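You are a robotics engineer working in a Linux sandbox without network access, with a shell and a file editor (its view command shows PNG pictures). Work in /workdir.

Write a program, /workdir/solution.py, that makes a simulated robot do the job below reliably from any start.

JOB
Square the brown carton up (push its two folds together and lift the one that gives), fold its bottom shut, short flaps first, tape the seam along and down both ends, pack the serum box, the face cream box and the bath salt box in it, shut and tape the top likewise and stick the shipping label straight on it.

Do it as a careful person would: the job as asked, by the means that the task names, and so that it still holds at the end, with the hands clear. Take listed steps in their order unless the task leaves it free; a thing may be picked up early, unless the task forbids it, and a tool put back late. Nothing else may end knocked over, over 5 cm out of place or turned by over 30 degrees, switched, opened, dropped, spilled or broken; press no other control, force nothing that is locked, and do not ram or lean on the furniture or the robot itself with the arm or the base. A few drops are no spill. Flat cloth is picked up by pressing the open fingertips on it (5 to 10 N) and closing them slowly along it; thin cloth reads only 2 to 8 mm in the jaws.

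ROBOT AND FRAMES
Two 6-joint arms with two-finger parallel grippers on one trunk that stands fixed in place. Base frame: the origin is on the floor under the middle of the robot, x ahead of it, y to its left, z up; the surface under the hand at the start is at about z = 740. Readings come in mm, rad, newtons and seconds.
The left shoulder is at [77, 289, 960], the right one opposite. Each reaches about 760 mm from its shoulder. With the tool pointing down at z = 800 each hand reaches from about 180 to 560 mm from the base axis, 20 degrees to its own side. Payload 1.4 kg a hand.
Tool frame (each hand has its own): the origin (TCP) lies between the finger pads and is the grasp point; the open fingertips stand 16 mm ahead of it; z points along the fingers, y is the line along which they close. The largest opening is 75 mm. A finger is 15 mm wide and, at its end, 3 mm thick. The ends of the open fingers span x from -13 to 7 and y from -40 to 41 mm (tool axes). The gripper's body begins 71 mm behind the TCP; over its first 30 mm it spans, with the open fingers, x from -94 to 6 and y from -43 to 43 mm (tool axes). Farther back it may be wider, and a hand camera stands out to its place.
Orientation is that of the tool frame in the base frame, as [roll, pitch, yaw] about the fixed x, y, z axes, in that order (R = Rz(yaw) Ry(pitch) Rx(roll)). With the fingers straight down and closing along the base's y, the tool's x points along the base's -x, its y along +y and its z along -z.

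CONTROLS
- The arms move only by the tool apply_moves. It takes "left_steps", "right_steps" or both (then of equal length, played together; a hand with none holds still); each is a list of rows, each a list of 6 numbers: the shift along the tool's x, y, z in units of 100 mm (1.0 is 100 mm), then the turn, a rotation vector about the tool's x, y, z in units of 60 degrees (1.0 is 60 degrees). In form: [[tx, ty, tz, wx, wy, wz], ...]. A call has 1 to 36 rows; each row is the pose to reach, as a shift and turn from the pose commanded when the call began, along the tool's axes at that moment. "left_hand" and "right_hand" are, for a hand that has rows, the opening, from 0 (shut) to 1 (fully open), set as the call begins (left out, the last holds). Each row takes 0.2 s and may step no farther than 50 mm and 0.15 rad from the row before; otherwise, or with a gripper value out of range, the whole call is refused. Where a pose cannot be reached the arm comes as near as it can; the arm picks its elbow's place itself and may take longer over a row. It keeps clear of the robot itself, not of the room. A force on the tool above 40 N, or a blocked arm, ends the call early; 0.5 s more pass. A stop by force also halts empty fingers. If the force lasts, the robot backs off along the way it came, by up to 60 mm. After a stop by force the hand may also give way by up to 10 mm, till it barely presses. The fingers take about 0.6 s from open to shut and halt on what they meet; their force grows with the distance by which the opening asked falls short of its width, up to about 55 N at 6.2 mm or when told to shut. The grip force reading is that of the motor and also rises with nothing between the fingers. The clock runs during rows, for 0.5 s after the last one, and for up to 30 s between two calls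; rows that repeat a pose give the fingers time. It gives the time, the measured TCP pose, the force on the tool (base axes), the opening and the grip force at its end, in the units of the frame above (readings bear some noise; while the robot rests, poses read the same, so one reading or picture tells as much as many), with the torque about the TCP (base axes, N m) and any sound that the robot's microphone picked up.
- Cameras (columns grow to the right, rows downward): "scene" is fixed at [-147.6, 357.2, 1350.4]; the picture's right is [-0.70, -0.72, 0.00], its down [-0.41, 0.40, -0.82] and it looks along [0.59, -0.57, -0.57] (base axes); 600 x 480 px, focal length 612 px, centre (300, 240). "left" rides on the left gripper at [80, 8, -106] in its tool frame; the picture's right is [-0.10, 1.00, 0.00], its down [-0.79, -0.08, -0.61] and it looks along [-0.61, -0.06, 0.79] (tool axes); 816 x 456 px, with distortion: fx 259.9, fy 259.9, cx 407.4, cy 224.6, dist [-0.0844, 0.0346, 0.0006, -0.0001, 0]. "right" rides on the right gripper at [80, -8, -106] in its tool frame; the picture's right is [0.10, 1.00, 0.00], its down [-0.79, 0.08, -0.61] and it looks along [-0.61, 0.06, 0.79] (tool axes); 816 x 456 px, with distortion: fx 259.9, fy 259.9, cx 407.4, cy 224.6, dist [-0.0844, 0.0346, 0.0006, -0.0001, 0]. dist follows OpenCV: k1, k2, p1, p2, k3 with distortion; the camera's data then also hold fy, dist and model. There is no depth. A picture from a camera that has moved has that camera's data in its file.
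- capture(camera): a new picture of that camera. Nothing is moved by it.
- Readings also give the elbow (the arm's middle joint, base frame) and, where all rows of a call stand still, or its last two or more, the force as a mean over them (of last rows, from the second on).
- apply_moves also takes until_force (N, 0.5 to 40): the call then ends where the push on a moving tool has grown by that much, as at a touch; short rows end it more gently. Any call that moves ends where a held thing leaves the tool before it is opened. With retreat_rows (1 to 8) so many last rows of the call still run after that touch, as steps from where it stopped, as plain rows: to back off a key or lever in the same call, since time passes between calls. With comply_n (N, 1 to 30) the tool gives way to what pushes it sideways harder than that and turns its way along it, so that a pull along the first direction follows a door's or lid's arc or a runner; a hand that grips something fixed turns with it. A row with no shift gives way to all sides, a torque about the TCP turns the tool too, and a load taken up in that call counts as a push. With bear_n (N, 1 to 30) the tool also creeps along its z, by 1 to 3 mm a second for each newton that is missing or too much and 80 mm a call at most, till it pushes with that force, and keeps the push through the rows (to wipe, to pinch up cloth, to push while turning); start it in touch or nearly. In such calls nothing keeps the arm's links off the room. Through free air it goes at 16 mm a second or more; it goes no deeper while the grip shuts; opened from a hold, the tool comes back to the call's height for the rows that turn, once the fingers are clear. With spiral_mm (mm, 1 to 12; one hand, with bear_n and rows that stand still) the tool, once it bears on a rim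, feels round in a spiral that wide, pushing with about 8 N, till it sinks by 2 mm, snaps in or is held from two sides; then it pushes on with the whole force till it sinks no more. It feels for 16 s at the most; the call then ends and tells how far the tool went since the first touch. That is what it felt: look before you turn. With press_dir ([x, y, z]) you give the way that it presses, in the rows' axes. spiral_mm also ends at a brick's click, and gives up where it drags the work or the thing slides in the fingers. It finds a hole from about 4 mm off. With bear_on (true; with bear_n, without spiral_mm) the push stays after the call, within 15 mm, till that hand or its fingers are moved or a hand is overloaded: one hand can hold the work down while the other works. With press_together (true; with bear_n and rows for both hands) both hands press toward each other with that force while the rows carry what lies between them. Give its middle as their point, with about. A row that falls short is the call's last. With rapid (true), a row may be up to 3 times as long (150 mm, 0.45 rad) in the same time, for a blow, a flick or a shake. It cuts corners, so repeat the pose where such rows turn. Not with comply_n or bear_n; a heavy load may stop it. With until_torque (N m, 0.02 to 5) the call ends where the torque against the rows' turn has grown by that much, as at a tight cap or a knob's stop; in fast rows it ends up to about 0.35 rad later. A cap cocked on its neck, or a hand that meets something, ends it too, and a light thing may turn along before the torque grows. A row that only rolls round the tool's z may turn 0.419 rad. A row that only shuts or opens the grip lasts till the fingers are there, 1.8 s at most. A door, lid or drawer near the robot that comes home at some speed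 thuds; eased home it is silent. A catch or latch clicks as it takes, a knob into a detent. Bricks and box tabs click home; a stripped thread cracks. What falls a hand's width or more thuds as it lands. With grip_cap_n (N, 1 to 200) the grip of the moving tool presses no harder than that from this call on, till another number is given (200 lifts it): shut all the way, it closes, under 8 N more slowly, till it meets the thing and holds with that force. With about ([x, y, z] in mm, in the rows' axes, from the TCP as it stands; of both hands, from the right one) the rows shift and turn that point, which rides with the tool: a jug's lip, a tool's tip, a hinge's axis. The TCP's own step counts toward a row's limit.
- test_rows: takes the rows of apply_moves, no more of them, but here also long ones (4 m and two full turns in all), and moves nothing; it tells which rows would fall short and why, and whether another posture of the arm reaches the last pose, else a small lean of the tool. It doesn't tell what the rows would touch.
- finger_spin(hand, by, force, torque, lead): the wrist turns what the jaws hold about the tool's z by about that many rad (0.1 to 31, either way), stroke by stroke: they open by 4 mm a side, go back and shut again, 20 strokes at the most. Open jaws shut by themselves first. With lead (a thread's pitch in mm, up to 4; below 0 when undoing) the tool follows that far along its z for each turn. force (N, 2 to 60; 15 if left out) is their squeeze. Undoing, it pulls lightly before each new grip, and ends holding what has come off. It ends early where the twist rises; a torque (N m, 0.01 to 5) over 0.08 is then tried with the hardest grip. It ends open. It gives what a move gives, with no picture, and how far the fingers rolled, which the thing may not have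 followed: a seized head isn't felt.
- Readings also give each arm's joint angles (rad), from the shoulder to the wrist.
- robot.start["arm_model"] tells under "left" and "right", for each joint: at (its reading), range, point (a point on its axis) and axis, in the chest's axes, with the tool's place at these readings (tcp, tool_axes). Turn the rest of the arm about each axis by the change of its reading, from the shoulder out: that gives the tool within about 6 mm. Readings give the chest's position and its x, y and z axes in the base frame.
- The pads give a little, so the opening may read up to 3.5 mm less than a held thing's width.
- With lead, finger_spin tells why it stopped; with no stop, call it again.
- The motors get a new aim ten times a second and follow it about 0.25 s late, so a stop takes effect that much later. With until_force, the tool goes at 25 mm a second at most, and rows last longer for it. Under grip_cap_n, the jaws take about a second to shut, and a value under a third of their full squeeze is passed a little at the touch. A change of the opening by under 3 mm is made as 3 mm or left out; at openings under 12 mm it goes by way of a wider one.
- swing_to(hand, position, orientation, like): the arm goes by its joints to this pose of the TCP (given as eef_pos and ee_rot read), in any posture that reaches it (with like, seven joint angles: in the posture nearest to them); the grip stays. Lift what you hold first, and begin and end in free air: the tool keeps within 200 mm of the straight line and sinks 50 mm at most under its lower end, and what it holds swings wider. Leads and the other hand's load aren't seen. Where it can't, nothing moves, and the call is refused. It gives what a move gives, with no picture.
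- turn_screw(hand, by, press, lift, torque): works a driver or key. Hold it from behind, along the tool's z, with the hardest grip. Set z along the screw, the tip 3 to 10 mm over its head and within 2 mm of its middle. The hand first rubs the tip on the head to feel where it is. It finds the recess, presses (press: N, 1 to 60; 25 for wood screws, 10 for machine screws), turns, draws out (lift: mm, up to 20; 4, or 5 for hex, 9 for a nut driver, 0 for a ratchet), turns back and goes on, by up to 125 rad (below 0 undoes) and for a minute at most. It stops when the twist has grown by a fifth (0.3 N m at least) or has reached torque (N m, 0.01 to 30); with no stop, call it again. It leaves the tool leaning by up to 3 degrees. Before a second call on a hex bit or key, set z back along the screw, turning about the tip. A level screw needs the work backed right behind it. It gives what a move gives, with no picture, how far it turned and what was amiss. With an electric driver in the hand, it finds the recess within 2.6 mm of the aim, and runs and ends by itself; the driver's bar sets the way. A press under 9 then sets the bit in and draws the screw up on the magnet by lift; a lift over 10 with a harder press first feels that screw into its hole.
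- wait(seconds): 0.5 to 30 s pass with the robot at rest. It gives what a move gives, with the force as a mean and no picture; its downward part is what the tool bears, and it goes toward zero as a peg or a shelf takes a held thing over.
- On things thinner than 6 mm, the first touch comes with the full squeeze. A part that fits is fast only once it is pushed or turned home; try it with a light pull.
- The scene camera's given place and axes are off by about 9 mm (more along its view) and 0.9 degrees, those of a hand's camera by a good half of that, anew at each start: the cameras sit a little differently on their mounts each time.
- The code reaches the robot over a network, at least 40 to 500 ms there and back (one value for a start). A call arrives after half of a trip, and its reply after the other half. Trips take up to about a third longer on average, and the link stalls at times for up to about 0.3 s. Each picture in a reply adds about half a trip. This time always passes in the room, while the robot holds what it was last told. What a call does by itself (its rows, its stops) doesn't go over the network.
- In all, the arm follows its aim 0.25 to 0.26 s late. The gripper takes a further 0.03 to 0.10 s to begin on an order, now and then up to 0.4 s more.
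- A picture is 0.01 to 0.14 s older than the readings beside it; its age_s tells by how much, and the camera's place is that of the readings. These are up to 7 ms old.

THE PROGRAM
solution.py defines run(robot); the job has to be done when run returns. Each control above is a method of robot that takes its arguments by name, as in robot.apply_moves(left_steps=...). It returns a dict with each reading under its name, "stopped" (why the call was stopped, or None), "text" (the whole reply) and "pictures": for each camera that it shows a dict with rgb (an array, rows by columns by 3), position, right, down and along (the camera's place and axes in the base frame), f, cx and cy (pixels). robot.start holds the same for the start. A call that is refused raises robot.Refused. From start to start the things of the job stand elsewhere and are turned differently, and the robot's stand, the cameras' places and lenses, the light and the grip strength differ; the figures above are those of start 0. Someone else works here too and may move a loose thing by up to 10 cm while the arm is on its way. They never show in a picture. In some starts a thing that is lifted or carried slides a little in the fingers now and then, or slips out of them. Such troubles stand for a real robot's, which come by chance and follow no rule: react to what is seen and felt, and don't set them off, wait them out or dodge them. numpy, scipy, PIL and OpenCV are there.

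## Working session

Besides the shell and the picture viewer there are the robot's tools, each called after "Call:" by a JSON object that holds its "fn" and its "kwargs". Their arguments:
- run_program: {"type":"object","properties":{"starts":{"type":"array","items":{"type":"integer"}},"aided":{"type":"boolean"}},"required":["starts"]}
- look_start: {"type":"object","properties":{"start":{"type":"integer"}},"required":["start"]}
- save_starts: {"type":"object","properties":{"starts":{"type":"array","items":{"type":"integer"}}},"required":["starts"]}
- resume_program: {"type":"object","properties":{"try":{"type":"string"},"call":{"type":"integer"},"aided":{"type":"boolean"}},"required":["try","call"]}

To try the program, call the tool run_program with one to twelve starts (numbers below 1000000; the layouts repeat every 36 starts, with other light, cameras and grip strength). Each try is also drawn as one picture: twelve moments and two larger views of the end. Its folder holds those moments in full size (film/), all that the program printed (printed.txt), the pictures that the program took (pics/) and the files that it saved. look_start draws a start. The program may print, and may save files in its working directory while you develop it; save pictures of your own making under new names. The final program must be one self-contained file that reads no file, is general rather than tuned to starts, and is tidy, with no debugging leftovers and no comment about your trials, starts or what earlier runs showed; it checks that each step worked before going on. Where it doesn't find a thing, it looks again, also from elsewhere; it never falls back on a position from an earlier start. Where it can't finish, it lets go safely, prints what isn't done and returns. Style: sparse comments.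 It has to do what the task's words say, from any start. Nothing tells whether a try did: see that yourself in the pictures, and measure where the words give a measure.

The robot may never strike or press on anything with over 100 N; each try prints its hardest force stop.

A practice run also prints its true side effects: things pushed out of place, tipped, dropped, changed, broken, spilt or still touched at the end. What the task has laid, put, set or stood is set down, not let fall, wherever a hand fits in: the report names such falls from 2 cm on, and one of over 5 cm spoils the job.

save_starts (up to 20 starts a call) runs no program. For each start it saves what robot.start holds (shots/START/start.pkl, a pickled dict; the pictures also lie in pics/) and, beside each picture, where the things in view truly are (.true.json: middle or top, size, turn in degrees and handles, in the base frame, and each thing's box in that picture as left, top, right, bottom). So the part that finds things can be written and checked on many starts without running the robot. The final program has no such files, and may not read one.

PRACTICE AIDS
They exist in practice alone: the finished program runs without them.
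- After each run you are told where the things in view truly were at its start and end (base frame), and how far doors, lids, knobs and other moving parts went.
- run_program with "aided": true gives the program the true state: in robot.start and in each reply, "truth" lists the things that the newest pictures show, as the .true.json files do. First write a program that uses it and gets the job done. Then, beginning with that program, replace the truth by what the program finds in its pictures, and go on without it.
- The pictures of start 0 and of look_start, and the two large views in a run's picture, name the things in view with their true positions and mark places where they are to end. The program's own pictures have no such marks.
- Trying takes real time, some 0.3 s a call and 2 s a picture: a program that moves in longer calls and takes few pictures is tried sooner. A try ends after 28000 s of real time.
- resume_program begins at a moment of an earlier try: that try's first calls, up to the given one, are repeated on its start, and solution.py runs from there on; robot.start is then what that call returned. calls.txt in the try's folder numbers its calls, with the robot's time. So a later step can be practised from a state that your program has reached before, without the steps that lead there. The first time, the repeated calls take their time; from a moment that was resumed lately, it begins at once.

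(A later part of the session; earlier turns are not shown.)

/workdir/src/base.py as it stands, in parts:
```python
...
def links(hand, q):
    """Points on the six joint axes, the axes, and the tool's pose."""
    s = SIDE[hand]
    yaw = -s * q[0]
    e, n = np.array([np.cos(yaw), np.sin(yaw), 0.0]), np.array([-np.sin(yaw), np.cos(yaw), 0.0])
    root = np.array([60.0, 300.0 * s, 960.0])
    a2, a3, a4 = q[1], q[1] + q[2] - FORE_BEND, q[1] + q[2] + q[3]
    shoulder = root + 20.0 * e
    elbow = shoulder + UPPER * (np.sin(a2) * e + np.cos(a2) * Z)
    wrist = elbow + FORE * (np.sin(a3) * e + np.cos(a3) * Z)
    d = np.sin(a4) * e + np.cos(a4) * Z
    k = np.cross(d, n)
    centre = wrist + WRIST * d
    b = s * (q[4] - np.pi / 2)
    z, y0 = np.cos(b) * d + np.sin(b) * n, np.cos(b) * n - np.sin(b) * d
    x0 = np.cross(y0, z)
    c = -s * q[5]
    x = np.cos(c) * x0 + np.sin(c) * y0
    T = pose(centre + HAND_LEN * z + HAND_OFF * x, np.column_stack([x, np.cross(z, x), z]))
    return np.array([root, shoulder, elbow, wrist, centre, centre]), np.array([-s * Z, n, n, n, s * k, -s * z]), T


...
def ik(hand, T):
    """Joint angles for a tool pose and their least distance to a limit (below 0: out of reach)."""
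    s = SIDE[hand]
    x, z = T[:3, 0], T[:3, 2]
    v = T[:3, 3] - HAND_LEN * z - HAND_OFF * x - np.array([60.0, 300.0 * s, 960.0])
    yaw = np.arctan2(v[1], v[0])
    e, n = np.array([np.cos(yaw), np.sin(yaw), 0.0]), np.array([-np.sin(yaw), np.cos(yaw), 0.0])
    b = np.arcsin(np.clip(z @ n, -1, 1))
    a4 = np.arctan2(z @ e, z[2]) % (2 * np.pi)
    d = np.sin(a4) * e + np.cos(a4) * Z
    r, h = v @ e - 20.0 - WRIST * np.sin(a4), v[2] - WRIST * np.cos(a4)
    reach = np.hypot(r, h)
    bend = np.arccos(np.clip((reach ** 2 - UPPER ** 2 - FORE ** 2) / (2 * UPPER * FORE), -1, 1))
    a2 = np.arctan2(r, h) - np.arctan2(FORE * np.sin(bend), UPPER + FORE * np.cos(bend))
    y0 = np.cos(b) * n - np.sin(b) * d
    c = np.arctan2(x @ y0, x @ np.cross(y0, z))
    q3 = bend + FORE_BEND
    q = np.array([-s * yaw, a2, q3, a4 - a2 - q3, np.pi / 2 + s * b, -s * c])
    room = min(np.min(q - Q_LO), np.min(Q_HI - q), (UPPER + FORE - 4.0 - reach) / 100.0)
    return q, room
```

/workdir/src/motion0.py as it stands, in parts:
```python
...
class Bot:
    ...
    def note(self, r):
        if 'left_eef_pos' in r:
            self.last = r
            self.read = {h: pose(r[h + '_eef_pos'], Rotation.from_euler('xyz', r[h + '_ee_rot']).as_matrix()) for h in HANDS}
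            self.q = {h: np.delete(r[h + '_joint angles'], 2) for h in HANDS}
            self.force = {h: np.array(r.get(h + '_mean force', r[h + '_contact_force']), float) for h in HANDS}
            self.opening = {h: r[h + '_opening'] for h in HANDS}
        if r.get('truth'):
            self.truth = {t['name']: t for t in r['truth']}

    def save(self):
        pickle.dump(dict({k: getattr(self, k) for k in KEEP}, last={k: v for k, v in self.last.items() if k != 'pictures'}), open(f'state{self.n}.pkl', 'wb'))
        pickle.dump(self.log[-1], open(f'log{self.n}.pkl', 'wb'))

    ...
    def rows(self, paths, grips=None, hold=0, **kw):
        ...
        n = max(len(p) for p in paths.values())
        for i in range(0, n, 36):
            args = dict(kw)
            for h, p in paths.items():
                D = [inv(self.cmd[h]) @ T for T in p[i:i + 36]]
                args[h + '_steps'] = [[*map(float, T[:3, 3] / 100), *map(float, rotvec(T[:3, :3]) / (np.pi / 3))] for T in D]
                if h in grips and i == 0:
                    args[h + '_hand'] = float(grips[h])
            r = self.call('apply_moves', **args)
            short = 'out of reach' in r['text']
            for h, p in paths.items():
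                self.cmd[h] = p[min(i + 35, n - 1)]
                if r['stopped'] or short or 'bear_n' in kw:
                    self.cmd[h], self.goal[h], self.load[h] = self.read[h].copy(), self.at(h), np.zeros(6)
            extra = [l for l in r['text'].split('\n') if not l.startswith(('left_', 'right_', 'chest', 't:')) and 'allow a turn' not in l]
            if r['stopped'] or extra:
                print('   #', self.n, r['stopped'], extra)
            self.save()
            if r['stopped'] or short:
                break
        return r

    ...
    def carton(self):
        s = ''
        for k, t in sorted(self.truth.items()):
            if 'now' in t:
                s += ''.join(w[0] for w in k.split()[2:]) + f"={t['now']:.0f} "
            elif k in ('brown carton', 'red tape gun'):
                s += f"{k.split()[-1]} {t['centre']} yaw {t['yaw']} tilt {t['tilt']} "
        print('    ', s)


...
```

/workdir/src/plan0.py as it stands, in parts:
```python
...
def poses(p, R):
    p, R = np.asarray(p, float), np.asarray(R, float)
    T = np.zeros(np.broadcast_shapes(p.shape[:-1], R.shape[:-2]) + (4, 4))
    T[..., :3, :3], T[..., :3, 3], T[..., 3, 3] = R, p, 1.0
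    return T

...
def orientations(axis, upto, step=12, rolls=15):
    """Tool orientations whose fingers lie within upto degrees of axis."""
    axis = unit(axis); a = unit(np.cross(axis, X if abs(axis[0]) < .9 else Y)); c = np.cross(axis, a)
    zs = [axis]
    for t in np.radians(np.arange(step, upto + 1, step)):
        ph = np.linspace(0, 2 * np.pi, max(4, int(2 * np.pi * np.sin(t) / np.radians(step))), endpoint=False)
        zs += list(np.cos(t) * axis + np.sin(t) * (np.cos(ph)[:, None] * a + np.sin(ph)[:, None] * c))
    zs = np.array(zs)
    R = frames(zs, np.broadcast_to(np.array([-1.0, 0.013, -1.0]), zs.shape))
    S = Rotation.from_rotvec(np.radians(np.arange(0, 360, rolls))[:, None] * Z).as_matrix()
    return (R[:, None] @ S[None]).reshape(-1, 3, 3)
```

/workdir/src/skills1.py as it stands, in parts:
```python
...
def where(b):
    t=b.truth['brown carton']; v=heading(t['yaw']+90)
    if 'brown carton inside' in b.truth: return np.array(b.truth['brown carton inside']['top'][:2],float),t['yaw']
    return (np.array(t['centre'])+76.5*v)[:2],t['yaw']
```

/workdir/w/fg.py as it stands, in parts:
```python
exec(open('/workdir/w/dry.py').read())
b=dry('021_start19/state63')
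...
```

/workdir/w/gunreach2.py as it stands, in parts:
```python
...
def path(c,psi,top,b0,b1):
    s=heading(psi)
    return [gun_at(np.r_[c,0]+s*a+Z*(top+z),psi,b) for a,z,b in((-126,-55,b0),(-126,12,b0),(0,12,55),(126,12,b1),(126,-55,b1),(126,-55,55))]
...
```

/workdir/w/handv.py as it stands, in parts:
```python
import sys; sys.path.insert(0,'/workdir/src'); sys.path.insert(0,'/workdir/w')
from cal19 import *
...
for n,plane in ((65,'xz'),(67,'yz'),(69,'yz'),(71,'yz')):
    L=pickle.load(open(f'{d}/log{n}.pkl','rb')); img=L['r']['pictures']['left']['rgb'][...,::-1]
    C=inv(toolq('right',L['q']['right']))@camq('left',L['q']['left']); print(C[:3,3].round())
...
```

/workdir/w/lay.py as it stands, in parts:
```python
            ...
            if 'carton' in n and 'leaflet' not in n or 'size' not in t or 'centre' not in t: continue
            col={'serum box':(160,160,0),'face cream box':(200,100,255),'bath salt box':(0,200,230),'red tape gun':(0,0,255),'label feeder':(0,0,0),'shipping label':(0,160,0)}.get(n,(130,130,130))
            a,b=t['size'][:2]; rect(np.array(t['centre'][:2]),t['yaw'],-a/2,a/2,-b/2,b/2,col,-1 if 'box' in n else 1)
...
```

View /workdir/runs/041_start19/film.png

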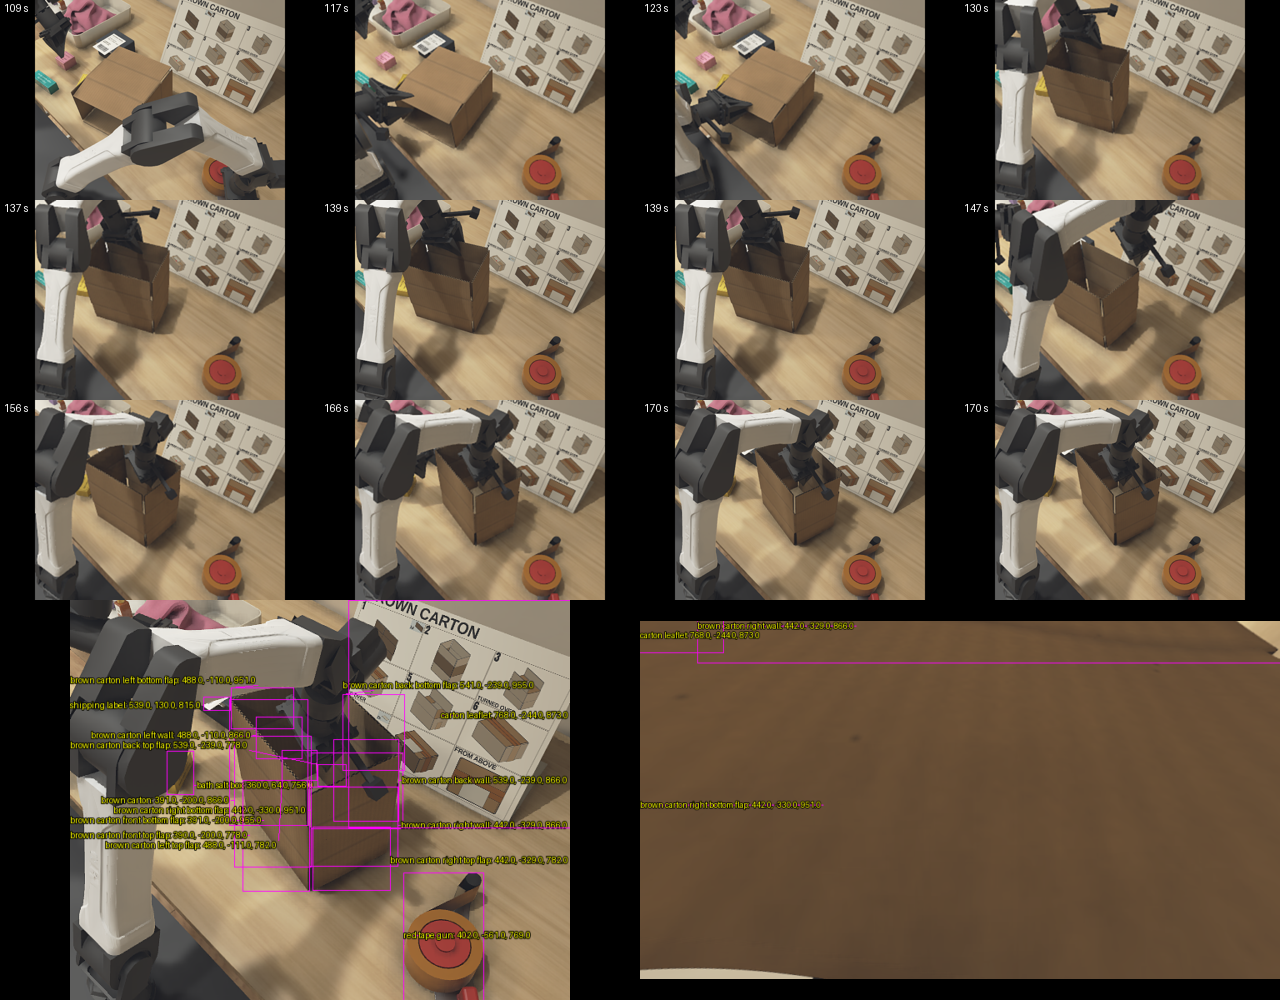

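```bash
cd /workdir; mkdir -p lib; cat > lib/a_geom.py <<'E'
import itertools

import cv2
import numpy as np
from scipy.optimize import least_squares
from scipy.spatial.transform import Rotation

HANDS = ("left", "right")
OTHER = {"left": "right", "right": "left"}
SIDE = {"left": 1.0, "right": -1.0}
X, Y, Z = np.eye(3)
TABLE = 740.0


# ---------------------------------------------------------------- geometry

def unit(v):
    v = np.asarray(v, float)
    return v / np.linalg.norm(v, axis=-1, keepdims=True)


def dot(a, b):
    return (a * b).sum(-1)


def rot(axis, deg):
    v = unit(axis) * np.radians(np.asarray(deg, float))[..., None]
    return Rotation.from_rotvec(v.reshape(-1, 3)).as_matrix().reshape(v.shape[:-1] + (3, 3))


def rotvec(R):
    return Rotation.from_matrix(R.reshape(-1, 3, 3)).as_rotvec().reshape(R.shape[:-1])


def pose(p=(0, 0, 0), R=np.eye(3)):
    p, R = np.asarray(p, float), np.asarray(R, float)
    T = np.zeros(np.broadcast_shapes(p.shape[:-1], R.shape[:-2]) + (4, 4))
    T[..., :3, :3], T[..., :3, 3], T[..., 3, 3] = R, p, 1.0
    return T


def inv(T):
    return np.linalg.inv(T)


def put(T, pts):
    return np.asarray(pts, float) @ T[:3, :3].T + T[:3, 3]


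def spun(R, v):
    return (R[..., :3, :3] @ np.asarray(v, float)[..., None])[..., 0]


def frame(z, x):
    """Axes with the given z, and x as near to the given one as can be."""
    z = unit(z)
    x = unit(x - z * dot(np.asarray(x, float), z)[..., None])
    z = np.broadcast_to(z, x.shape)
    return np.stack([x, np.cross(z, x), z], -1)


def heading(deg):
    a = np.radians(deg)
    return np.stack([np.cos(a), np.sin(a), 0.0 * a], -1)


def bearing(v):
    return float(np.degrees(np.arctan2(v[1], v[0])))


def wrap(deg, period=360.0):
    return (deg + period / 2) % period - period / 2


def shifted(T, d):
    return pose(T[..., :3, 3] + d, T[..., :3, :3])


def blend(A, B, s):
    R = A[:3, :3] @ Rotation.from_rotvec(s * rotvec(A[:3, :3].T @ B[:3, :3])).as_matrix()
    return pose(A[:3, 3] + s * (B[:3, 3] - A[:3, 3]), R)


def apart(A, B):
    """Distance and angle between poses."""
    cos = ((A[..., :3, :3] * B[..., :3, :3]).sum((-1, -2)) - 1) / 2
    return np.linalg.norm(B[..., :3, 3] - A[..., :3, 3], axis=-1), np.arccos(np.clip(cos, -1, 1))


def orientations(axis, upto, step=12, rolls=20):
    """Tool orientations whose fingers lie within upto degrees of axis."""
    F = frame(axis, np.array([-1.0, 0.013, -0.7]))
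    zs = [F[:, 2]]
    for t in np.radians(np.arange(step, upto + 1, step)):
        a = np.linspace(0, 2 * np.pi, max(4, int(2 * np.pi * np.sin(t) / np.radians(step))), endpoint=False)
        zs += list(np.c_[np.sin(t) * np.cos(a), np.sin(t) * np.sin(a), np.full(len(a), np.cos(t))] @ F.T)
    return (frame(np.array(zs), F[:, 0] + 0.01)[:, None] @ rot(Z, np.arange(0, 360, rolls))).reshape(-1, 3, 3)


# ---------------------------------------------------------------- the arm

Q_LO = np.array([-2.583, -1.536, 0.035, -1.536, 0.035, -2.059])
Q_HI = np.array([3.019, 2.059, 3.054, 1.536, 3.107, 2.059])
UPPER, FORE, FORE_BEND = 264.0, float(np.hypot(245.0, 60.0)), float(np.arctan2(60.0, 245.0))
WRIST, HAND_LEN, HAND_OFF = 74.0, 166.3, 44.0
TIP = np.array([1.0, 0.0, 16.0])
TIP_CORNERS = np.array([[x, y, 16.0] for x in (7, -5) for y in (2, -2)])


def root(hand):
    return np.array([60.0, 300.0 * SIDE[hand], 960.0])


def links(hand, q):
    """Points on the six joint axes, the axes, and the tool's pose."""
    s = SIDE[hand]
    q1, q2, q3, q4, q5, q6 = (np.asarray(q)[..., i, None] for i in range(6))
    e = np.cos(q1) * X - s * np.sin(q1) * Y
    n = np.cos(q1) * Y + s * np.sin(q1) * X
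    along = lambda a: np.sin(a) * e + np.cos(a) * Z
    shoulder = root(hand) + 20.0 * e
    elbow = shoulder + UPPER * along(q2)
    wrist = elbow + FORE * along(q2 + q3 - FORE_BEND)
    d = along(q2 + q3 + q4)
    centre = wrist + WRIST * d
    b = s * (q5 - np.pi / 2)
    z, y0 = np.cos(b) * d + np.sin(b) * n, np.cos(b) * n - np.sin(b) * d
    k = np.cross(n, d)
    x = np.cos(q6) * k - s * np.sin(q6) * y0
    T = pose(centre + HAND_LEN * z + HAND_OFF * x, np.stack([x, np.cross(z, x), z], -1))
    points = np.stack([root(hand) + 0 * e, shoulder, elbow, wrist, centre, centre], -2)
    return points, np.stack([-s * Z + 0 * e, n, n, n, -s * k, -s * z], -2), T


def fk(hand, q):
    return links(hand, q)[2]


def ik(hand, T):
    """Joint angles for a tool pose, and the reach to spare in units of 100 mm."""
    s = SIDE[hand]
    x, z = T[..., :3, 0], T[..., :3, 2]
    v = T[..., :3, 3] - HAND_LEN * z - HAND_OFF * x - root(hand)
    yaw = np.arctan2(v[..., 1], v[..., 0])
    e, n = heading(np.degrees(yaw)), heading(np.degrees(yaw) + 90)
    b = np.arcsin(np.clip(dot(z, n), -1, 1))
    a4 = np.arctan2(dot(z, e), z[..., 2]) % (2 * np.pi)
    d = np.sin(a4)[..., None] * e + np.cos(a4)[..., None] * Z
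    r, h = dot(v, e) - 20.0 - WRIST * np.sin(a4), v[..., 2] - WRIST * np.cos(a4)
    reach = np.hypot(r, h)
    bend = np.arccos(np.clip((reach ** 2 - UPPER ** 2 - FORE ** 2) / (2 * UPPER * FORE), -1, 1))
    q2 = np.arctan2(r, h) - np.arctan2(FORE * np.sin(bend), UPPER + FORE * np.cos(bend))
    q3 = bend + FORE_BEND
    y0 = np.cos(b)[..., None] * n - np.sin(b)[..., None] * d
    roll = np.arctan2(dot(x, y0), dot(x, np.cross(y0, z)))
    return np.stack([-s * yaw, q2, q3, a4 - q2 - q3, np.pi / 2 + s * b, -s * roll], -1), (UPPER + FORE - 4.0 - reach) / 100.0


def hand_balls(opening):
    """Spheres (x, y, z, radius) round the hand in its tool frame; the first four are the fingertips."""
    finger = [(7, 2, 16), (-5, 2, 16), (7, 6, -10), (-22, 6, -10), (8, 15, -32), (-42, 15, -28), (-66, 20, -39),
              (-92, 24, -45), (8, 25, -60), (-42, 25, -60), (-92, 24, -65)]
    balls = [(x, s * (opening / 2 + y), z, 0) for x, y, z in finger for s in (-1, 1)]
    balls += [(x, y, -85, 15) for x in (-8, -44, -80) for y in (-32, 0, 32)]
    balls += [(-44, 0, -120, 36), (-44, 0, -166, 46), (85, 0, -122, 24), (50, 0, -125, 9), (20, 0, -125, 9)]
    return np.array(balls, float)


def box(p, R, half):
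    return pose(p, R), np.asarray(half, float)


def box_gap(balls, T, half):
    d = np.abs((balls[..., :3] - T[:3, 3].astype(np.float32)) @ T[:3, :3].astype(np.float32)) - half.astype(np.float32)
    out = np.maximum(d, 0)
    return np.sqrt(np.einsum("...i,...i", out, out)) + np.minimum(np.maximum(np.maximum(d[..., 0], d[..., 1]), d[..., 2]), 0) - balls[..., 3]


def clearance(balls, boxes):
    gap = np.full(balls.shape[:-2], 200.0)
    for T, half in boxes:
        gap = np.minimum(gap, box_gap(balls, T, half).min(-1))
    return gap


def ball_gap(A, B):
    a, b = A[..., :3] - np.float32([400, 0, 900]), B[..., :3] - np.float32([400, 0, 900])
    d2 = dot(a, a)[..., :, None] + dot(b, b)[..., None, :] - 2 * a @ np.swapaxes(b, -1, -2)
    return (np.sqrt(np.maximum(d2, 0)) - A[..., :, None, 3] - B[..., None, :, 3]).min((-1, -2))


TRUNK = [box([0, 0, 700], np.eye(3), [135, 360, 200])] + [box([60, y, 950], np.eye(3), [60, 60, 60]) for y in (-300, 300)]
TOP = [box([600, 0, TABLE - 50], np.eye(3), [450, 1200, 50])]
E
cat > lib/b_motion.py <<'E'
from a_geom import *


# ---------------------------------------------------------------- moving

STIFFNESS = np.array([80.0, 80, 80, 10, 10, 10])
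STICTION = np.array([.005, .012, .011, .010, .008, .007])
NO_FORCE = np.zeros(3)


class Failed(Exception):
    pass


class Arm:
    """One arm: its calibration, what it was told, and what it holds."""

    def __init__(self, hand):
        self.hand = hand
        self.base, self.offset, self.mount = np.eye(4), np.zeros(6), np.eye(4)
        self.q = self.read = self.command = self.aim = None
        self.opening = self.width = 75.0
        self.push, self.play = NO_FORCE, np.zeros(6)
        self.release()

    def hold(self, balls, weight=0.0, centre=NO_FORCE):
        self.held, self.weight, self.centre = balls, weight, centre

    def release(self):
        self.hold(np.zeros((0, 4)))

    def tool(self, q):
        return self.base @ fk(self.hand, q + self.offset)

    @property
    def at(self):
        return self.tool(self.q)

    @property
    def goal(self):
        return self.tool(self.aim)

    def solve(self, T):
        """Joint readings for a true tool pose, and their least distance to a limit."""
        q, spare = ik(self.hand, inv(self.base) @ T)
        q = q - self.offset
        return q, np.minimum(np.minimum(q - Q_LO, Q_HI - q).min(-1), 3 * spare)

    def balls(self, q, opening=None, held=True):
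        """Spheres round the hand, what it holds and, last of all, five along the forearm."""
        points, _, T = links(self.hand, q + self.offset)
        B = hand_balls(self.width if opening is None else opening)
        B = np.r_[B, self.held] if held else B
        k = np.linspace(0, 1, 5)[:, None]
        P = np.concatenate([B[:, :3] @ np.swapaxes(T[..., :3, :3], -1, -2) + T[..., None, :3, 3],
                            points[..., 3:4, :] * (1 - k) + points[..., 2:3, :] * k], -2)
        radii = np.broadcast_to(np.r_[B[:, 3], 46, 38, 38, 45, 55][:, None], P.shape[:-1] + (1,))
        return np.concatenate([put(self.base, P), radii], -1).astype(np.float32)

    def lag(self, q, force):
        """How far the soft joints give under a force of the tool and the weight that it carries."""
        points, axes, T = links(self.hand, q)
        torque = np.cross(axes, (T[:3, 3] - points) / 1000) @ force
        return (torque + self.weight * np.cross(axes, (put(T, self.centre) - points) / 1000)[:, 2]) / STIFFNESS

    def order(self, q, force):
        self.play = np.clip(self.play + 1.5 * (q - self.aim), -STICTION, STICTION)
        self.aim, self.push = q, force
        return fk(self.hand, np.clip(q + self.play + self.lag(q, force), Q_LO + .01, Q_HI - .01))

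    def exerted(self):
        """The force of the tool, by how far the joints trail their command."""
        idle = self.lag(self.q, NO_FORCE)
        J = np.array([self.lag(self.q, e) - idle for e in np.eye(3)]).T
        return np.linalg.lstsq(J, ik(self.hand, self.command)[0] - self.q - self.play - idle, rcond=None)[0]


class Mover:
    def __init__(self, robot):
        self.robot = robot
        self.arms = {h: Arm(h) for h in HANDS}
        self.left, self.right = self.arms["left"], self.arms["right"]
        self.rng = np.random.default_rng(0)
        self.note(robot.start)
        for arm in self.arms.values():
            arm.command, arm.aim = arm.read, arm.q

    def note(self, reply):
        for h, arm in self.arms.items():
            if h + "_eef_pos" in reply:
                arm.read = pose(reply[h + "_eef_pos"], Rotation.from_euler("xyz", reply[h + "_ee_rot"]).as_matrix())
                arm.q, arm.opening = np.delete(reply[h + "_joint angles"], 2), reply[h + "_opening"]
        return reply

    def call(self, name, **args):
        return self.note(getattr(self.robot, name)(**args))

    def play(self, paths, grips=None, hold=0, fast=False, **options):
        """Runs lists of (joint readings, force) as rows. False if the robot cut them short."""
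        grips = grips or {}
        paths = {h: paths.get(h) or [(self.arms[h].aim, self.arms[h].push)] for h in {*paths, *grips}}
        count = max(map(len, paths.values())) + hold
        raw = {h: [self.arms[h].command] + [self.arms[h].order(*p[min(i, len(p) - 1)]) for i in range(count)]
               for h, p in paths.items()}
        limit = np.array([49.0, 0.148]) * (3 if fast else 1)
        rows = {h: [] for h in raw}
        for i in range(count):
            parts = int(max(np.max(apart(p[i], p[i + 1]) / limit) for p in raw.values())) + 1
            for h, p in raw.items():
                rows[h] += [blend(p[i], p[i + 1], (j + 1) / parts) for j in range(parts)]
        if fast:
            options["rapid"] = True
        for first in range(0, len(next(iter(rows.values()))), 36):
            args = dict(options)
            for h, p in rows.items():
                arm, part = self.arms[h], p[first:first + 36]
                D = inv(arm.command) @ np.array(part)
                args[h + "_steps"] = np.c_[D[:, :3, 3] / 100, rotvec(D[:, :3, :3]) / (np.pi / 3)].tolist()
                arm.command = part[-1]
                if h in grips and not first:
                    args[h + "_hand"], arm.width = grips[h] / 75.0, grips[h]
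            reply = self.call("apply_moves", **args)
            if reply["stopped"] or "out of reach" in reply["text"]:
                for arm in map(self.arms.get, rows):
                    arm.command, arm.aim, arm.push, arm.play = arm.read, arm.q, NO_FORCE, np.zeros(6)
                return False
        return True

    def go(self, mm=35.0, rad=0.12, rows=1, grips=None, hold=0, options=None, **goals):
        """Straight moves, in step for both hands, through lists of poses or of (pose, force)."""
        legs = {}
        for h, G in goals.items():
            G = [g if isinstance(g, tuple) else (g, NO_FORCE) for g in (G if isinstance(G, list) else [G])]
            legs[h] = [(self.arms[h].goal, self.arms[h].push)] + G
        paths = {h: [] for h in legs}
        for i in range(max(map(len, legs.values()), default=1) - 1):
            moving = {h: L[i:i + 2] for h, L in legs.items() if i + 1 < len(L)}
            n = max([rows] + [int(np.ceil(np.max(apart(a[0], b[0]) / np.array([mm, rad])))) for a, b in moving.values()])
            for h, ((A, f), (B, g)) in moving.items():
                for s in np.arange(1, n + 1) / n:
                    paths[h].append((self.arms[h].solve(blend(A, B, s))[0], f + (g - f) * s))
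        return self.play(paths, grips, hold, **(options or {}))

    def curve(self, arm, goal, boxes, other, opening, margin=25.0):
        """A joint-space curve to goal that keeps off the boxes and the other arm, and how badly it fails to."""
        s = np.linspace(0, 1, 25)[:, None]
        line, bows = arm.aim + s * (goal - arm.aim), np.c_[3 * s * (1 - s) ** 2, 3 * s * s * (1 - s)]

        def gaps(Q):
            B = arm.balls(Q, opening)
            gap = np.minimum(clearance(B, boxes), clearance(B[..., :-3, :], TRUNK))
            return B, gap if other is None else np.minimum(gap, ball_gap(B, other) - 12)

        ends, end_gaps = gaps(line[[0, -1]])

        def cost(bend):
            Q = np.clip(line + bows @ bend, np.minimum(Q_LO + .05, line), np.maximum(Q_HI - .05, line))
            Q[..., 2] = np.maximum(Q[..., 2], np.minimum(0.55, line[:, 2]))
            B, gap = gaps(Q)
            away = [np.linalg.norm(B[..., ::6, :3] - e[::6, :3], axis=-1).min(-1) for e in ends]
            need = np.minimum(margin, np.minimum(end_gaps[0] + 0.15 * away[0], end_gaps[1] + 0.15 * away[1]) - 2)
            T = fk(arm.hand, Q)
            mm, rad = apart(T[..., 1:, :, :], T[..., :-1, :, :])
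            short = np.maximum(need - gap, 0)
            return np.maximum(mm / 45, rad / 0.14).sum(-1) + short.sum(-1) + 2 * short.max(-1), short.max(-1), Q

        best = [c[0] for c in cost(np.zeros((1, 2, 6)))]
        for attempt in range(4):
            if best[1] < 4 + 2 * attempt:
                break
            mean, spread = np.zeros((2, 6)), np.full((2, 6), 0.3 + 0.15 * attempt)
            for _ in range(7):
                bend = mean + spread * self.rng.standard_normal((40, 2, 6))
                bend[0] = mean
                total, short, Q = cost(bend)
                elite = np.argsort(total)[:6]
                mean, spread = bend[elite].mean(0), 0.5 * spread + 0.4 * bend[elite].std(0)
                if total[elite[0]] < best[0]:
                    best = [total[elite[0]], short[elite[0]], Q[elite[0]]]
        return best[2], best[1]

    def travel(self, boxes, grips=None, speed=1.0, **goals):
        """Free moves round the obstacles, of both hands at once where they can pass each other."""
        grips = grips or {}
        wide = {h: max(arm.width, grips.get(h, 0)) for h, arm in self.arms.items()}
        goal = {h: self.arms[h].solve(T)[0] for h, T in goals.items()}
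        shape = lambda h, q: self.arms[h].balls(q, wide[h])
        if len(goal) == 2:
            plan = {h: self.curve(self.arms[h], goal[h], boxes, None, wide[h]) for h in HANDS}
            gap = ball_gap(*(shape(h, plan[h][0]) for h in HANDS))
            if gap.min() < min(35, gap[0] - 2, gap[-1] - 2):
                first = max(HANDS, key=lambda h: ball_gap(shape(h, plan[h][0]), shape(OTHER[h], self.arms[OTHER[h]].aim)).min())
                return all(self.travel(boxes, {k: v for k, v in grips.items() if k == h}, speed, **{h: goals[h]})
                           for h in (first, OTHER[first]))
        else:
            plan = {h: self.curve(self.arms[h], goal[h], boxes, shape(OTHER[h], self.arms[OTHER[h]].aim), wide[h]) for h in goal}
        if max(short for _, short in plan.values()) > 18:
            raise Failed("no free way for the arm")
        steps = [apart(T[1:], T[:-1]) for T in (fk(h, Q) for h, (Q, _) in plan.items())]
        time = np.r_[0, np.cumsum(np.max([np.maximum(mm / 45, rad / 0.135) for mm, rad in steps], 0) / speed + 1e-6)]
        when = np.linspace(0, time[-1], int(time[-1]) + 2)[1:]
        paths = {h: [(q, NO_FORCE) for q in np.array([np.interp(when, time, c) for c in Q.T]).T] for h, (Q, _) in plan.items()}
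        return self.play(paths, grips, fast=speed > 1)
E
cat > lib/dev.py <<'E'
"""Development-only helpers: fixed calibration, state saving, printing."""
import sys, pickle, time
sys.path.insert(0,'/workdir/w'); sys.path.insert(0,'/workdir/src')
from b_motion import *
class Dev:
    def setup(self,state=None,old=False):
        import cal19
        self.n=0; self.truth={t['name']:t for t in self.robot.start.get('truth',[])}
        if state and not old:
            d=pickle.load(open('/workdir/runs/'+state+'.pkl','rb')); self.__dict__.update(d); return self
        for h,a in self.arms.items(): a.base,a.offset,a.mount=cal19.BASE[h],cal19.OFF[h],cal19.MNT[h]
        if state:
            s=pickle.load(open('/workdir/runs/'+state+'.pkl','rb')); self.n=s['n']; self.note(s['last']); self.t=s['last']['t']
            for h,a in self.arms.items():
                a.command,a.aim,a.play,a.push=s['cmd'][h],a.solve(s['goal'][h])[0],s['play'][h],s['load'][h][:3]; a.width=a.opening
                a.weight,a.centre=s['carry'][h]
        return self
    def call(self,name,**args):
        r=super().call(name,**args); self.n+=1; self.t=r.get('t')
        if r.get('truth'): self.truth={t['name']:t for t in r['truth']}
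        extra=[l for l in r['text'].split('\n') if l and not l.startswith(('left_','right_','chest','t:')) and 'allow a turn' not in l and name!='capture']
        if r['stopped'] or extra: print('   #',self.n,r['stopped'],[e[:200] for e in extra])
        self.force={h:np.array(r.get(h+'_mean force',r.get(h+'_contact_force',[0,0,0]))) for h in HANDS}
        self.save(); return r
    def play(self,*a,**k):
        r=super().play(*a,**k); self.save(); return r
    def save(self):
        pickle.dump({k:v for k,v in self.__dict__.items() if k not in('robot',)},open(f'state{self.n}.pkl','wb'))
    def snap(self,cam):
        r=self.call('capture',camera=cam); pickle.dump(dict(r=r,q={h:a.q for h,a in self.arms.items()}),open(f'log{self.n}.pkl','wb')); return r['pictures'][cam]
    def show(self,tag=''):
        s=f'[{self.n}] t={self.t} {tag}'
        for h,a in self.arms.items():
            s+=f' | {h[0]} p={np.round(a.at[:3,3]).astype(int).tolist()} e={np.round(a.at[:3,3]-a.goal[:3,3]).astype(int).tolist()}/{np.degrees(apart(a.at,a.goal)[1]):.0f} W={np.round(a.exerted()).astype(int).tolist()} o={a.opening}'
        print(s.replace(', ',','))
    def tell(self):
        s=''
        for k,t in sorted(self.truth.items()):
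            if 'now' in t: s+=''.join(w[0] for w in k.split()[2:])+f"={t['now']:.0f} "
            elif k in('brown carton','red tape gun'): s+=f"{k.split()[-1]} {[int(x) for x in t['centre']]} yaw {t['yaw']:.0f} tilt {t['tilt']} "
        print('    ',s)
    def where(self):
        if 'brown carton inside' in self.truth: t=self.truth['brown carton inside']; return np.array(t['top'][:2],float),t['yaw']
        t=self.truth['brown carton']; return (np.array(t['centre'])+76.5*heading(t['yaw']+90))[:2],t['yaw']
class Stub:
    """kinematic stand-in for dry runs"""
    def __init__(s):
        s.start=pickle.load(open('/workdir/shots/19/start.pkl','rb')); s.rows=0
E
cat > /tmp/d.py <<'E'
import sys; sys.path.insert(0,'/workdir/lib'); sys.path.insert(0,'/workdir/src')
import base as o
from a_geom import *
rng=np.random.default_rng(0)
for h in HANDS:
    q=rng.uniform(Q_LO*.3+.2,Q_HI*.5,6); q[2]=1.2; q[4]=1.
    a,b=links(h,q),o.links(h,q); print([np.abs(x-y).max() for x,y in zip(a,b)], np.abs(ik(h,a[2])[0]-q).max())
E
python3 /tmp/d.py
```

```text
[np.float64(0.0), np.float64(0.0), np.float64(1.1102230246251565e-16)] 4.440892098500626e-16
[np.float64(0.0), np.float64(0.0), np.float64(0.0)] 6.661338147750939e-16
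```

```bash
cd /workdir; cat > lib/c_flaps.py <<'E'
from b_motion import *


# ---------------------------------------------------------------- the carton

OPPOSITE = dict(L="R", R="L", F="B", B="F")
FOLDER = dict(L="left", B="left", R="right", F="right")


class Carton:
    """The carton standing on the table. Its upper flaps are L, R (short) and F, B (long); 0 is upright, 90 shut."""

    def __init__(self, centre, yaw, rim):
        self.centre, self.yaw, self.rim = np.array(centre[:2], float), yaw, rim
        self.angle = dict.fromkeys("LRFB", 0.0)

    @property
    def u(self):
        return heading(self.yaw)

    @property
    def v(self):
        return heading(self.yaw + 90)

    def point(self, u, v, up=0.0):
        return np.r_[self.centre, self.rim + up] + u * self.u + v * self.v

    def hinge(self, name):
        """Middle of the hinge, the way out, and half the hinge's length."""
        out, far, half = dict(L=(-self.u, 111.5, 73), R=(self.u, 111.5, 73), F=(-self.v, 76.5, 110), B=(self.v, 76.5, 110))[name]
        return self.point(0, 0) + far * out, out, half

    def flap_axes(self, name, angle):
        """Direction from the hinge to the free edge, and the outer normal."""
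        out, a = self.hinge(name)[1], np.radians(np.asarray(angle, float))[..., None]
        return np.cos(a) * Z - np.sin(a) * out, np.cos(a) * out + np.sin(a) * Z

    def flap(self, name, angle=None):
        at, _, half = self.hinge(name)
        d, n = self.flap_axes(name, self.angle[name] if angle is None else angle)
        return box(at + 37.5 * d, frame(n, d), [37.5, half, 2])

    def wall(self, name):
        at, out, half = self.hinge(name)
        height = (self.rim - TABLE) / 2
        return box(at - height * Z, frame(out, Z), [height, half + 2, 2])

    def parts(self, but=""):
        return [self.wall(k) for k in "LRFB" if k.lower() not in but] + [self.flap(k) for k in "LRFB" if k not in but]

    def bulk(self):
        top = self.rim + 75 * max(np.cos(np.radians(min(self.angle[k], 90))) for k in "LRFB")
        return [box(np.r_[self.centre, (top + TABLE) / 2], rot(Z, self.yaw), [113.5, 78.5, (top - TABLE) / 2])] + \
            [self.flap(k) for k in "LRFB" if self.angle[k] < -4]


def crease_moment(angle, half):
    """About what a flap takes to bend, in N mm."""
    size = np.abs(angle)
    return np.sign(angle) * 4.5 * half * (0.45 * np.radians(np.minimum(size, 75)) + 0.06 * np.minimum(1, size / 15))


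class Ways:
    """Candidate tool paths (candidates x keys) of one arm, scored by their worst margin; 1 is ample."""

    def __init__(self, arm, T, opening=0.0, held=True):
        q, room = arm.solve(T)
        keep = np.argsort(-room.min(1))[:max(int((room.min(1) > 0.08).sum()), 10)]
        self.arm, self.T, self.index = arm, T[keep], keep
        self.balls = arm.balls(q[keep], opening, held)
        self.margins = {"reach": room[keep].min(1) / 0.25, "trunk": clearance(self.balls[..., :-3, :], TRUNK).min(1) / 25}
        self.bonus = -0.12 * np.abs(q[keep, 0] - arm.aim).max(-1)

    def clear(self, name, boxes, mm, keys=slice(None), first=0):
        self.margins[name] = clearance(self.balls[:, keys, first:], boxes).min(1) / mm
        return self.prune()

    def slope(self, touched, keys):
        """The fingers have to stand off what their tips touch."""
        far = np.minimum(np.linalg.norm(hand_balls(0)[4:, :3] - TIP, axis=1), 70)
        gaps = [box_gap(self.balls[:, k, 4:4 + len(far)], *b) / far for k, b in zip(keys, touched)]
        self.margins["slope"] = np.min(gaps, (0, 2)) / 0.25
        return self.prune()

    def score(self):
        M = np.array(list(self.margins.values()))
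        return np.minimum(M.min(0), 1.3) + 0.2 * np.minimum(M, 2).mean(0) + self.bonus

    def prune(self, count=600):
        keep = np.argsort(-self.score())[:count]
        self.T, self.balls, self.index, self.bonus = self.T[keep], self.balls[keep], self.index[keep], self.bonus[keep]
        self.margins = {k: m[keep] for k, m in self.margins.items()}
        return self

    def margin(self, i=0):
        return min(m[i] for m in self.margins.values())


def best_pair(a, b, keys=(-1,)):
    """The best two ways of the two arms that keep apart."""
    ia, ib = (np.unique(np.geomspace(1, len(w.T), 36).astype(int) - 1) for w in (a, b))
    A, B = (w.balls[i][:, [min(k, w.T.shape[1] - 1) for k in keys], ::2] for w, i in ((a, ia), (b, ib)))
    gap = np.array([ball_gap(one, B).min(1) for one in A])
    sa, sb = a.score()[ia][:, None], b.score()[ib][None]
    i, j = np.unravel_index(np.argmax(np.minimum(np.minimum(sa, sb), (gap - 15) / 22) + 0.3 * (sa + sb)), gap.shape)
    if DEBUG: print('   pair gap', gap[i, j].round(), [{k: round(float(m[n]), 1) for k, m in w.margins.items()} for w, n in ((a, ia[i]), (b, ib[j]))])
    return a.T[ia[i]], b.T[ib[j]]

DEBUG = True
POINTING = orientations(-Z, 96)


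def fingertip_paths(points, normals, turns=None):
    """Poses of shut fingers whose tips touch a surface at the points, in all orientations that face it."""
    R = POINTING[:, None] if turns is None else (turns[:, None] @ POINTING[None, :, None]).reshape(-1, len(points), 3, 3)
    R = np.broadcast_to(R, (len(R), len(points), 3, 3))
    R = R[(dot(R[..., 2], normals) < -0.15).all(1)]
    tips = TIP_CORNERS @ np.swapaxes(R, -1, -2)
    middle = tips.mean(2)
    sunk = dot(tips, normals[:, None]).min(-1) - dot(middle, normals)
    return pose(points - middle - sunk[..., None] * normals, R)


class Folder(Mover):
    things = {}

    def room(self, *but):
        return TOP + [b for name, b in self.things.items() if name not in but]

    def spread(self, carton, angle=-24.0):
        """Bends both long flaps outward, so that the short ones pass between them."""
        ways, angles = {}, np.array([0.0, 0.0, angle])
        for name in "BF":
            at, out, _ = carton.hinge(name)
            d, n = carton.flap_axes(name, angles)
            T = fingertip_paths(at + 56 * d - 2 * n, -n)
            T[:, 0, :3, 3] += 36 * Z - 18 * out
            w = Ways(self.arms[FOLDER[name]], T).slope([carton.flap(name, a) for a in angles[1:]], (1, 2))
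            ways[name] = w.clear("carton", carton.parts(name), 15).clear("room", self.room(), 25)
        paths = dict(zip("BF", best_pair(ways["B"], ways["F"], (0, 1))))
        self.travel(self.room() + carton.bulk(), dict.fromkeys(HANDS, 0), **{FOLDER[k]: T[0] for k, T in paths.items()})
        out = {k: carton.hinge(k)[1] for k in paths}
        self.go(mm=14, hold=3, **{FOLDER[k]: [shifted(T[0], -36 * Z), T[1], (T[2], 2.5 * out[k])] for k, T in paths.items()})
        self.show('spread')
        self.go(**{FOLDER[k]: [shifted(T[1], -10 * out[k]), T[0]] for k, T in paths.items()})
        carton.angle.update(F=0.4 * angle, B=0.4 * angle)

    def fold(self, carton, name, upto, hold):
        """One hand bends the flap past shut while the other backs the opposite wall."""
        hand, far = FOLDER[name], OPPOSITE[name]
        at, out, half = carton.hinge(name)
        angles = np.linspace(carton.angle[name], upto, 7)
        radius = np.interp(angles, [60, 120], [57, 50])
        d, n = carton.flap_axes(name, angles)
        turns = rot(np.cross(out, Z), np.array([0.15, 0.4])[:, None] * (angles - upto))
        T = np.concatenate([fingertip_paths(at + radius[:, None] * d + 2 * n + s * np.cross(Z, out), n, turns)
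                            for s in ((0,) if half < 100 else (-12, 12))])
        front = Ways(self.arms[hand], T).slope([carton.flap(name, a) for a in angles], range(7))
        front.clear("carton", carton.parts(name + name.lower()), 14, first=4).clear("wall", [carton.wall(name)], 10, first=4)
        front.clear("room", self.room(), 25, slice(0, 7, 3))
        spot = carton.hinge(far)[0] - 2 * out - 12 * Z
        T = fingertip_paths(np.array([spot - 32 * out, spot]), np.array([-out, -out]))
        wall, size = carton.wall(far)
        back = Ways(self.arms[OTHER[hand]], T).slope([(shifted(wall, 40 * Z * (carton.angle[far] < 20)), size + 40 * X * (carton.angle[far] < 20))], (1,))
        back.clear("carton", carton.parts(far.lower()), 12, first=8).clear("room", self.room(), 25)
        arc, (off, on) = best_pair(front, back, (1, 3, 6))
        self.travel(self.room() + carton.bulk(), dict.fromkeys(HANDS, 0), **{hand: shifted(arc[0], 30 * n[0]), OTHER[hand]: off})
        force = -n * (crease_moment(angles - angles[0], half) / radius)[:, None]
        against = np.maximum(-force @ out, 0)[:, None] * out
        self.go(mm=11, hold=hold, **{hand: list(zip(arc, force)), OTHER[hand]: [(on, f) for f in against]})
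        self.show('fold ' + name)
        if DEBUG: self.snap(hand); self.tell()
        rest = min(0.6 * upto, 78)
        back_up = [T for T, a in zip(arc, angles) if rest - 15 < a < upto][::-1]
        self.go(**{hand: back_up + [shifted(back_up[-1], (carton.rim + 92 - put(back_up[-1], TIP)[2]) * Z)], OTHER[hand]: off})
        carton.angle[name] = rest
E
cat > solution.py <<'E'
import sys; sys.path.insert(0,'/workdir/lib')
from dev import *
from c_flaps import *
class B(Dev,Folder): pass
THINGS={'gun':box([402,-561,770],rot(Z,45),[155,65,30]),'salt':box([360,64,756],rot(Z,33),[43,25,16]),'serum':box([257,189,759],rot(Z,96),[55,19,19]),'cream':box([382,232,760],rot(Z,-85),[28,28,21]),'feeder':box([555,131,778],rot(Z,-88),[60,72,38]),'sheet':box([780,-244,873],rot(Z,-82),[200,90,135])}
def run(robot):
    b=B(robot).setup('035_start19/state74',old=True); b.things=THINGS
    c=Carton((419,-138),-65,916)
    b.spread(c); b.snap('scene'); b.tell(); c.centre,c.yaw=b.where()
    for k,up,hold in (('R',124,12),('L',124,12),('F',112,8),('B',112,8)):
        b.fold(c,k,up,hold); b.snap('scene'); b.tell(); c.centre,c.yaw=b.where()
E
cat >> lib/dev.py <<'E'
class Dry(Dev):
    """no robot: arms arrive where they're told"""
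    rows=0
    def call(self,name,**args):
        if name=='apply_moves':
            k=max(len(v) for kk,v in args.items() if kk.endswith('_steps')); self.rows+=k; self.t=round((self.t or 0)+k*.2+.9,1); self.n+=1
            for a in self.arms.values(): a.q=a.aim
        return {'stopped':None,'text':'','pictures':{c:None for c in('left','right','scene')}}
    def save(self): pass
    def snap(self,cam): pass
    def tell(self): pass
E
cat > /tmp/d.py <<'E'
import sys; sys.path.insert(0,'/workdir')
import solution as S
from solution import *
class D(Dry,Folder):
    def where(s): return np.array([419,-138.]),-65
S.B=D; t=time.time(); run(Stub()); print(time.time()-t)
E
python3 /tmp/d.py
```

```text
   pair gap 16.0 [{'reach': 3.9, 'trunk': 8.0, 'slope': 1.0, 'carton': 1.1, 'room': 4.7}, {'reach': -0.6, 'trunk': 6.2, 'slope': 0.7, 'carton': 3.6, 'room': 8.0}]
[77] t=140.9 spread | l p=[496,-89,981] e=[0,0,0]/0 W=[2,1,0] o=0.0 | r p=[335,-174,986] e=[0,0,0]/0 W=[-2,-2,0] o=30.1
   pair gap 100.0 [{'reach': 1.0, 'trunk': 8.0, 'slope': 1.6, 'carton': 1.7, 'wall': 3.7, 'room': 6.1}, {'reach': 2.4, 'trunk': 6.6, 'slope': 1.7, 'carton': 2.1, 'room': 4.0}]
[80] t=152.6 fold R | l p=[369,-21,914] e=[0,0,0]/0 W=[0,0,0] o=0.0 | r p=[444,-198,908] e=[0,0,0]/0 W=[1,-2,-4] o=30.1
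   pair gap 73.0 [{'reach': 2.7, 'trunk': 3.6, 'slope': 1.6, 'carton': 1.5, 'wall': 2.2, 'room': 6.1}, {'reach': 2.5, 'trunk': 8.0, 'slope': 1.8, 'carton': 1.9, 'room': 5.9}]
[83] t=163.9 fold L | l p=[386,-75,909] e=[0,0,0]/0 W=[-1,2,-4] o=0.0 | r p=[466,-250,919] e=[0,0,0]/0 W=[0,0,0] o=30.1
   pair gap 85.0 [{'reach': 2.5, 'trunk': 4.8, 'slope': 1.7, 'carton': 1.3, 'wall': 3.6, 'room': 6.4}, {'reach': 1.2, 'trunk': 8.0, 'slope': 1.4, 'carton': 1.4, 'room': 1.8}]
[86] t=175.2 fold F | l p=[497,-87,906] e=[0,0,0]/0 W=[0,0,0] o=0.0 | r p=[390,-144,917] e=[0,0,0]/0 W=[-2,-1,-6] o=30.1
   pair gap 41.0 [{'reach': 0.5, 'trunk': 8.0, 'slope': 0.3, 'carton': 0.3, 'wall': 0.9, 'room': 1.4}, {'reach': 2.6, 'trunk': 3.6, 'slope': 2.2, 'carton': 1.8, 'room': 6.5}]
[89] t=184.5 fold B | l p=[450,-124,912] e=[0,0,0]/0 W=[2,1,-6] o=0.0 | r p=[341,-176,920] e=[0,0,0]/0 W=[0,0,0] o=30.1
2.2171733379364014
```

```bash
cd /workdir; python3 - <<'E'
s=open('/workdir/lib/c_flaps.py').read()
s=s.replace("def slope(self, touched, keys):","def slope(self, touched, keys, give=0.0):").replace("np.min(gaps, (0, 2)) / 0.25","(np.min(gaps, (0, 2)) + give) / 0.25")
s=s.replace("def fingertip_paths(points, normals, turns=None):","def fingertip_paths(points, normals, turns=None, facing=0.15):").replace("< -0.15).all(1)]","< -facing).all(1)]")
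s=s.replace("T = fingertip_paths(at + 56 * d - 2 * n, -n)","T = fingertip_paths(at + 56 * d - 2 * n, -n, facing=-0.25)").replace("for a in angles[1:]], (1, 2))","for a in angles[1:]], (1, 2), 0.3)")
s=s.replace("""        T = np.concatenate([fingertip_paths(at + radius[:, None] * d + 2 * n + s * np.cross(Z, out), n, turns)
                            for s in ((0,) if half < 100 else (-12, 12))])
""","""        aside = dict(B=-45, F=20).get(name, 0) * carton.u
        T = fingertip_paths(at + aside + radius[:, None] * d + 2 * n, n, turns, 0.05)
""").replace("spot = carton.hinge(far)[0] - 2 * out - 12 * Z","spot = carton.hinge(far)[0] + aside - 2 * out - 12 * Z")
open('/workdir/lib/c_flaps.py','w').write(s)
E
python3 /tmp/d.py
```

```text
   pair gap 58.0 [{'reach': 3.5, 'trunk': 8.0, 'slope': 1.8, 'carton': 1.4, 'room': 3.9}, {'reach': 1.3, 'trunk': 5.2, 'slope': 1.4, 'carton': 1.8, 'room': 8.0}]
[76] t=138.6 spread | l p=[499,-88,981] e=[0,0,0]/0 W=[2,1,0] o=0.0 | r p=[328,-173,984] e=[0,0,0]/0 W=[-2,-1,0] o=30.1
   pair gap 99.0 [{'reach': 1.0, 'trunk': 8.0, 'slope': 1.6, 'carton': 1.7, 'wall': 3.7, 'room': 6.1}, {'reach': 1.9, 'trunk': 8.0, 'slope': 1.4, 'carton': 1.7, 'room': 2.7}]
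[79] t=150.5 fold R | l p=[375,-20,911] e=[0,0,0]/0 W=[0,0,0] o=0.0 | r p=[444,-198,908] e=[0,0,0]/0 W=[1,-2,-4] o=30.1
   pair gap 71.0 [{'reach': 2.6, 'trunk': 5.8, 'slope': 1.9, 'carton': 1.6, 'wall': 2.5, 'room': 6.1}, {'reach': 2.5, 'trunk': 8.0, 'slope': 1.8, 'carton': 1.9, 'room': 5.9}]
[82] t=163.0 fold L | l p=[386,-75,909] e=[0,0,0]/0 W=[-1,2,-4] o=0.0 | r p=[466,-250,919] e=[0,0,0]/0 W=[0,0,0] o=30.1
   pair gap 65.0 [{'reach': 1.7, 'trunk': 1.8, 'slope': 1.9, 'carton': 1.5, 'wall': 3.7, 'room': 6.4}, {'reach': 0.9, 'trunk': 8.0, 'slope': 0.9, 'carton': 0.8, 'room': 2.6}]
[85] t=175.1 fold F | l p=[505,-107,911] e=[0,0,0]/0 W=[0,0,0] o=0.0 | r p=[398,-164,917] e=[0,0,0]/0 W=[-2,-1,-6] o=30.1
   pair gap 35.0 [{'reach': 1.0, 'trunk': 6.1, 'slope': 0.4, 'carton': 0.0, 'wall': 2.2, 'room': 5.4}, {'reach': 3.1, 'trunk': 1.8, 'slope': 2.3, 'carton': 2.2, 'room': 6.5}]
[88] t=186.0 fold B | l p=[416,-78,912] e=[0,0,0]/0 W=[2,1,-6] o=0.0 | r p=[319,-136,919] e=[0,0,0]/0 W=[0,0,0] o=30.1
2.7498676776885986
```

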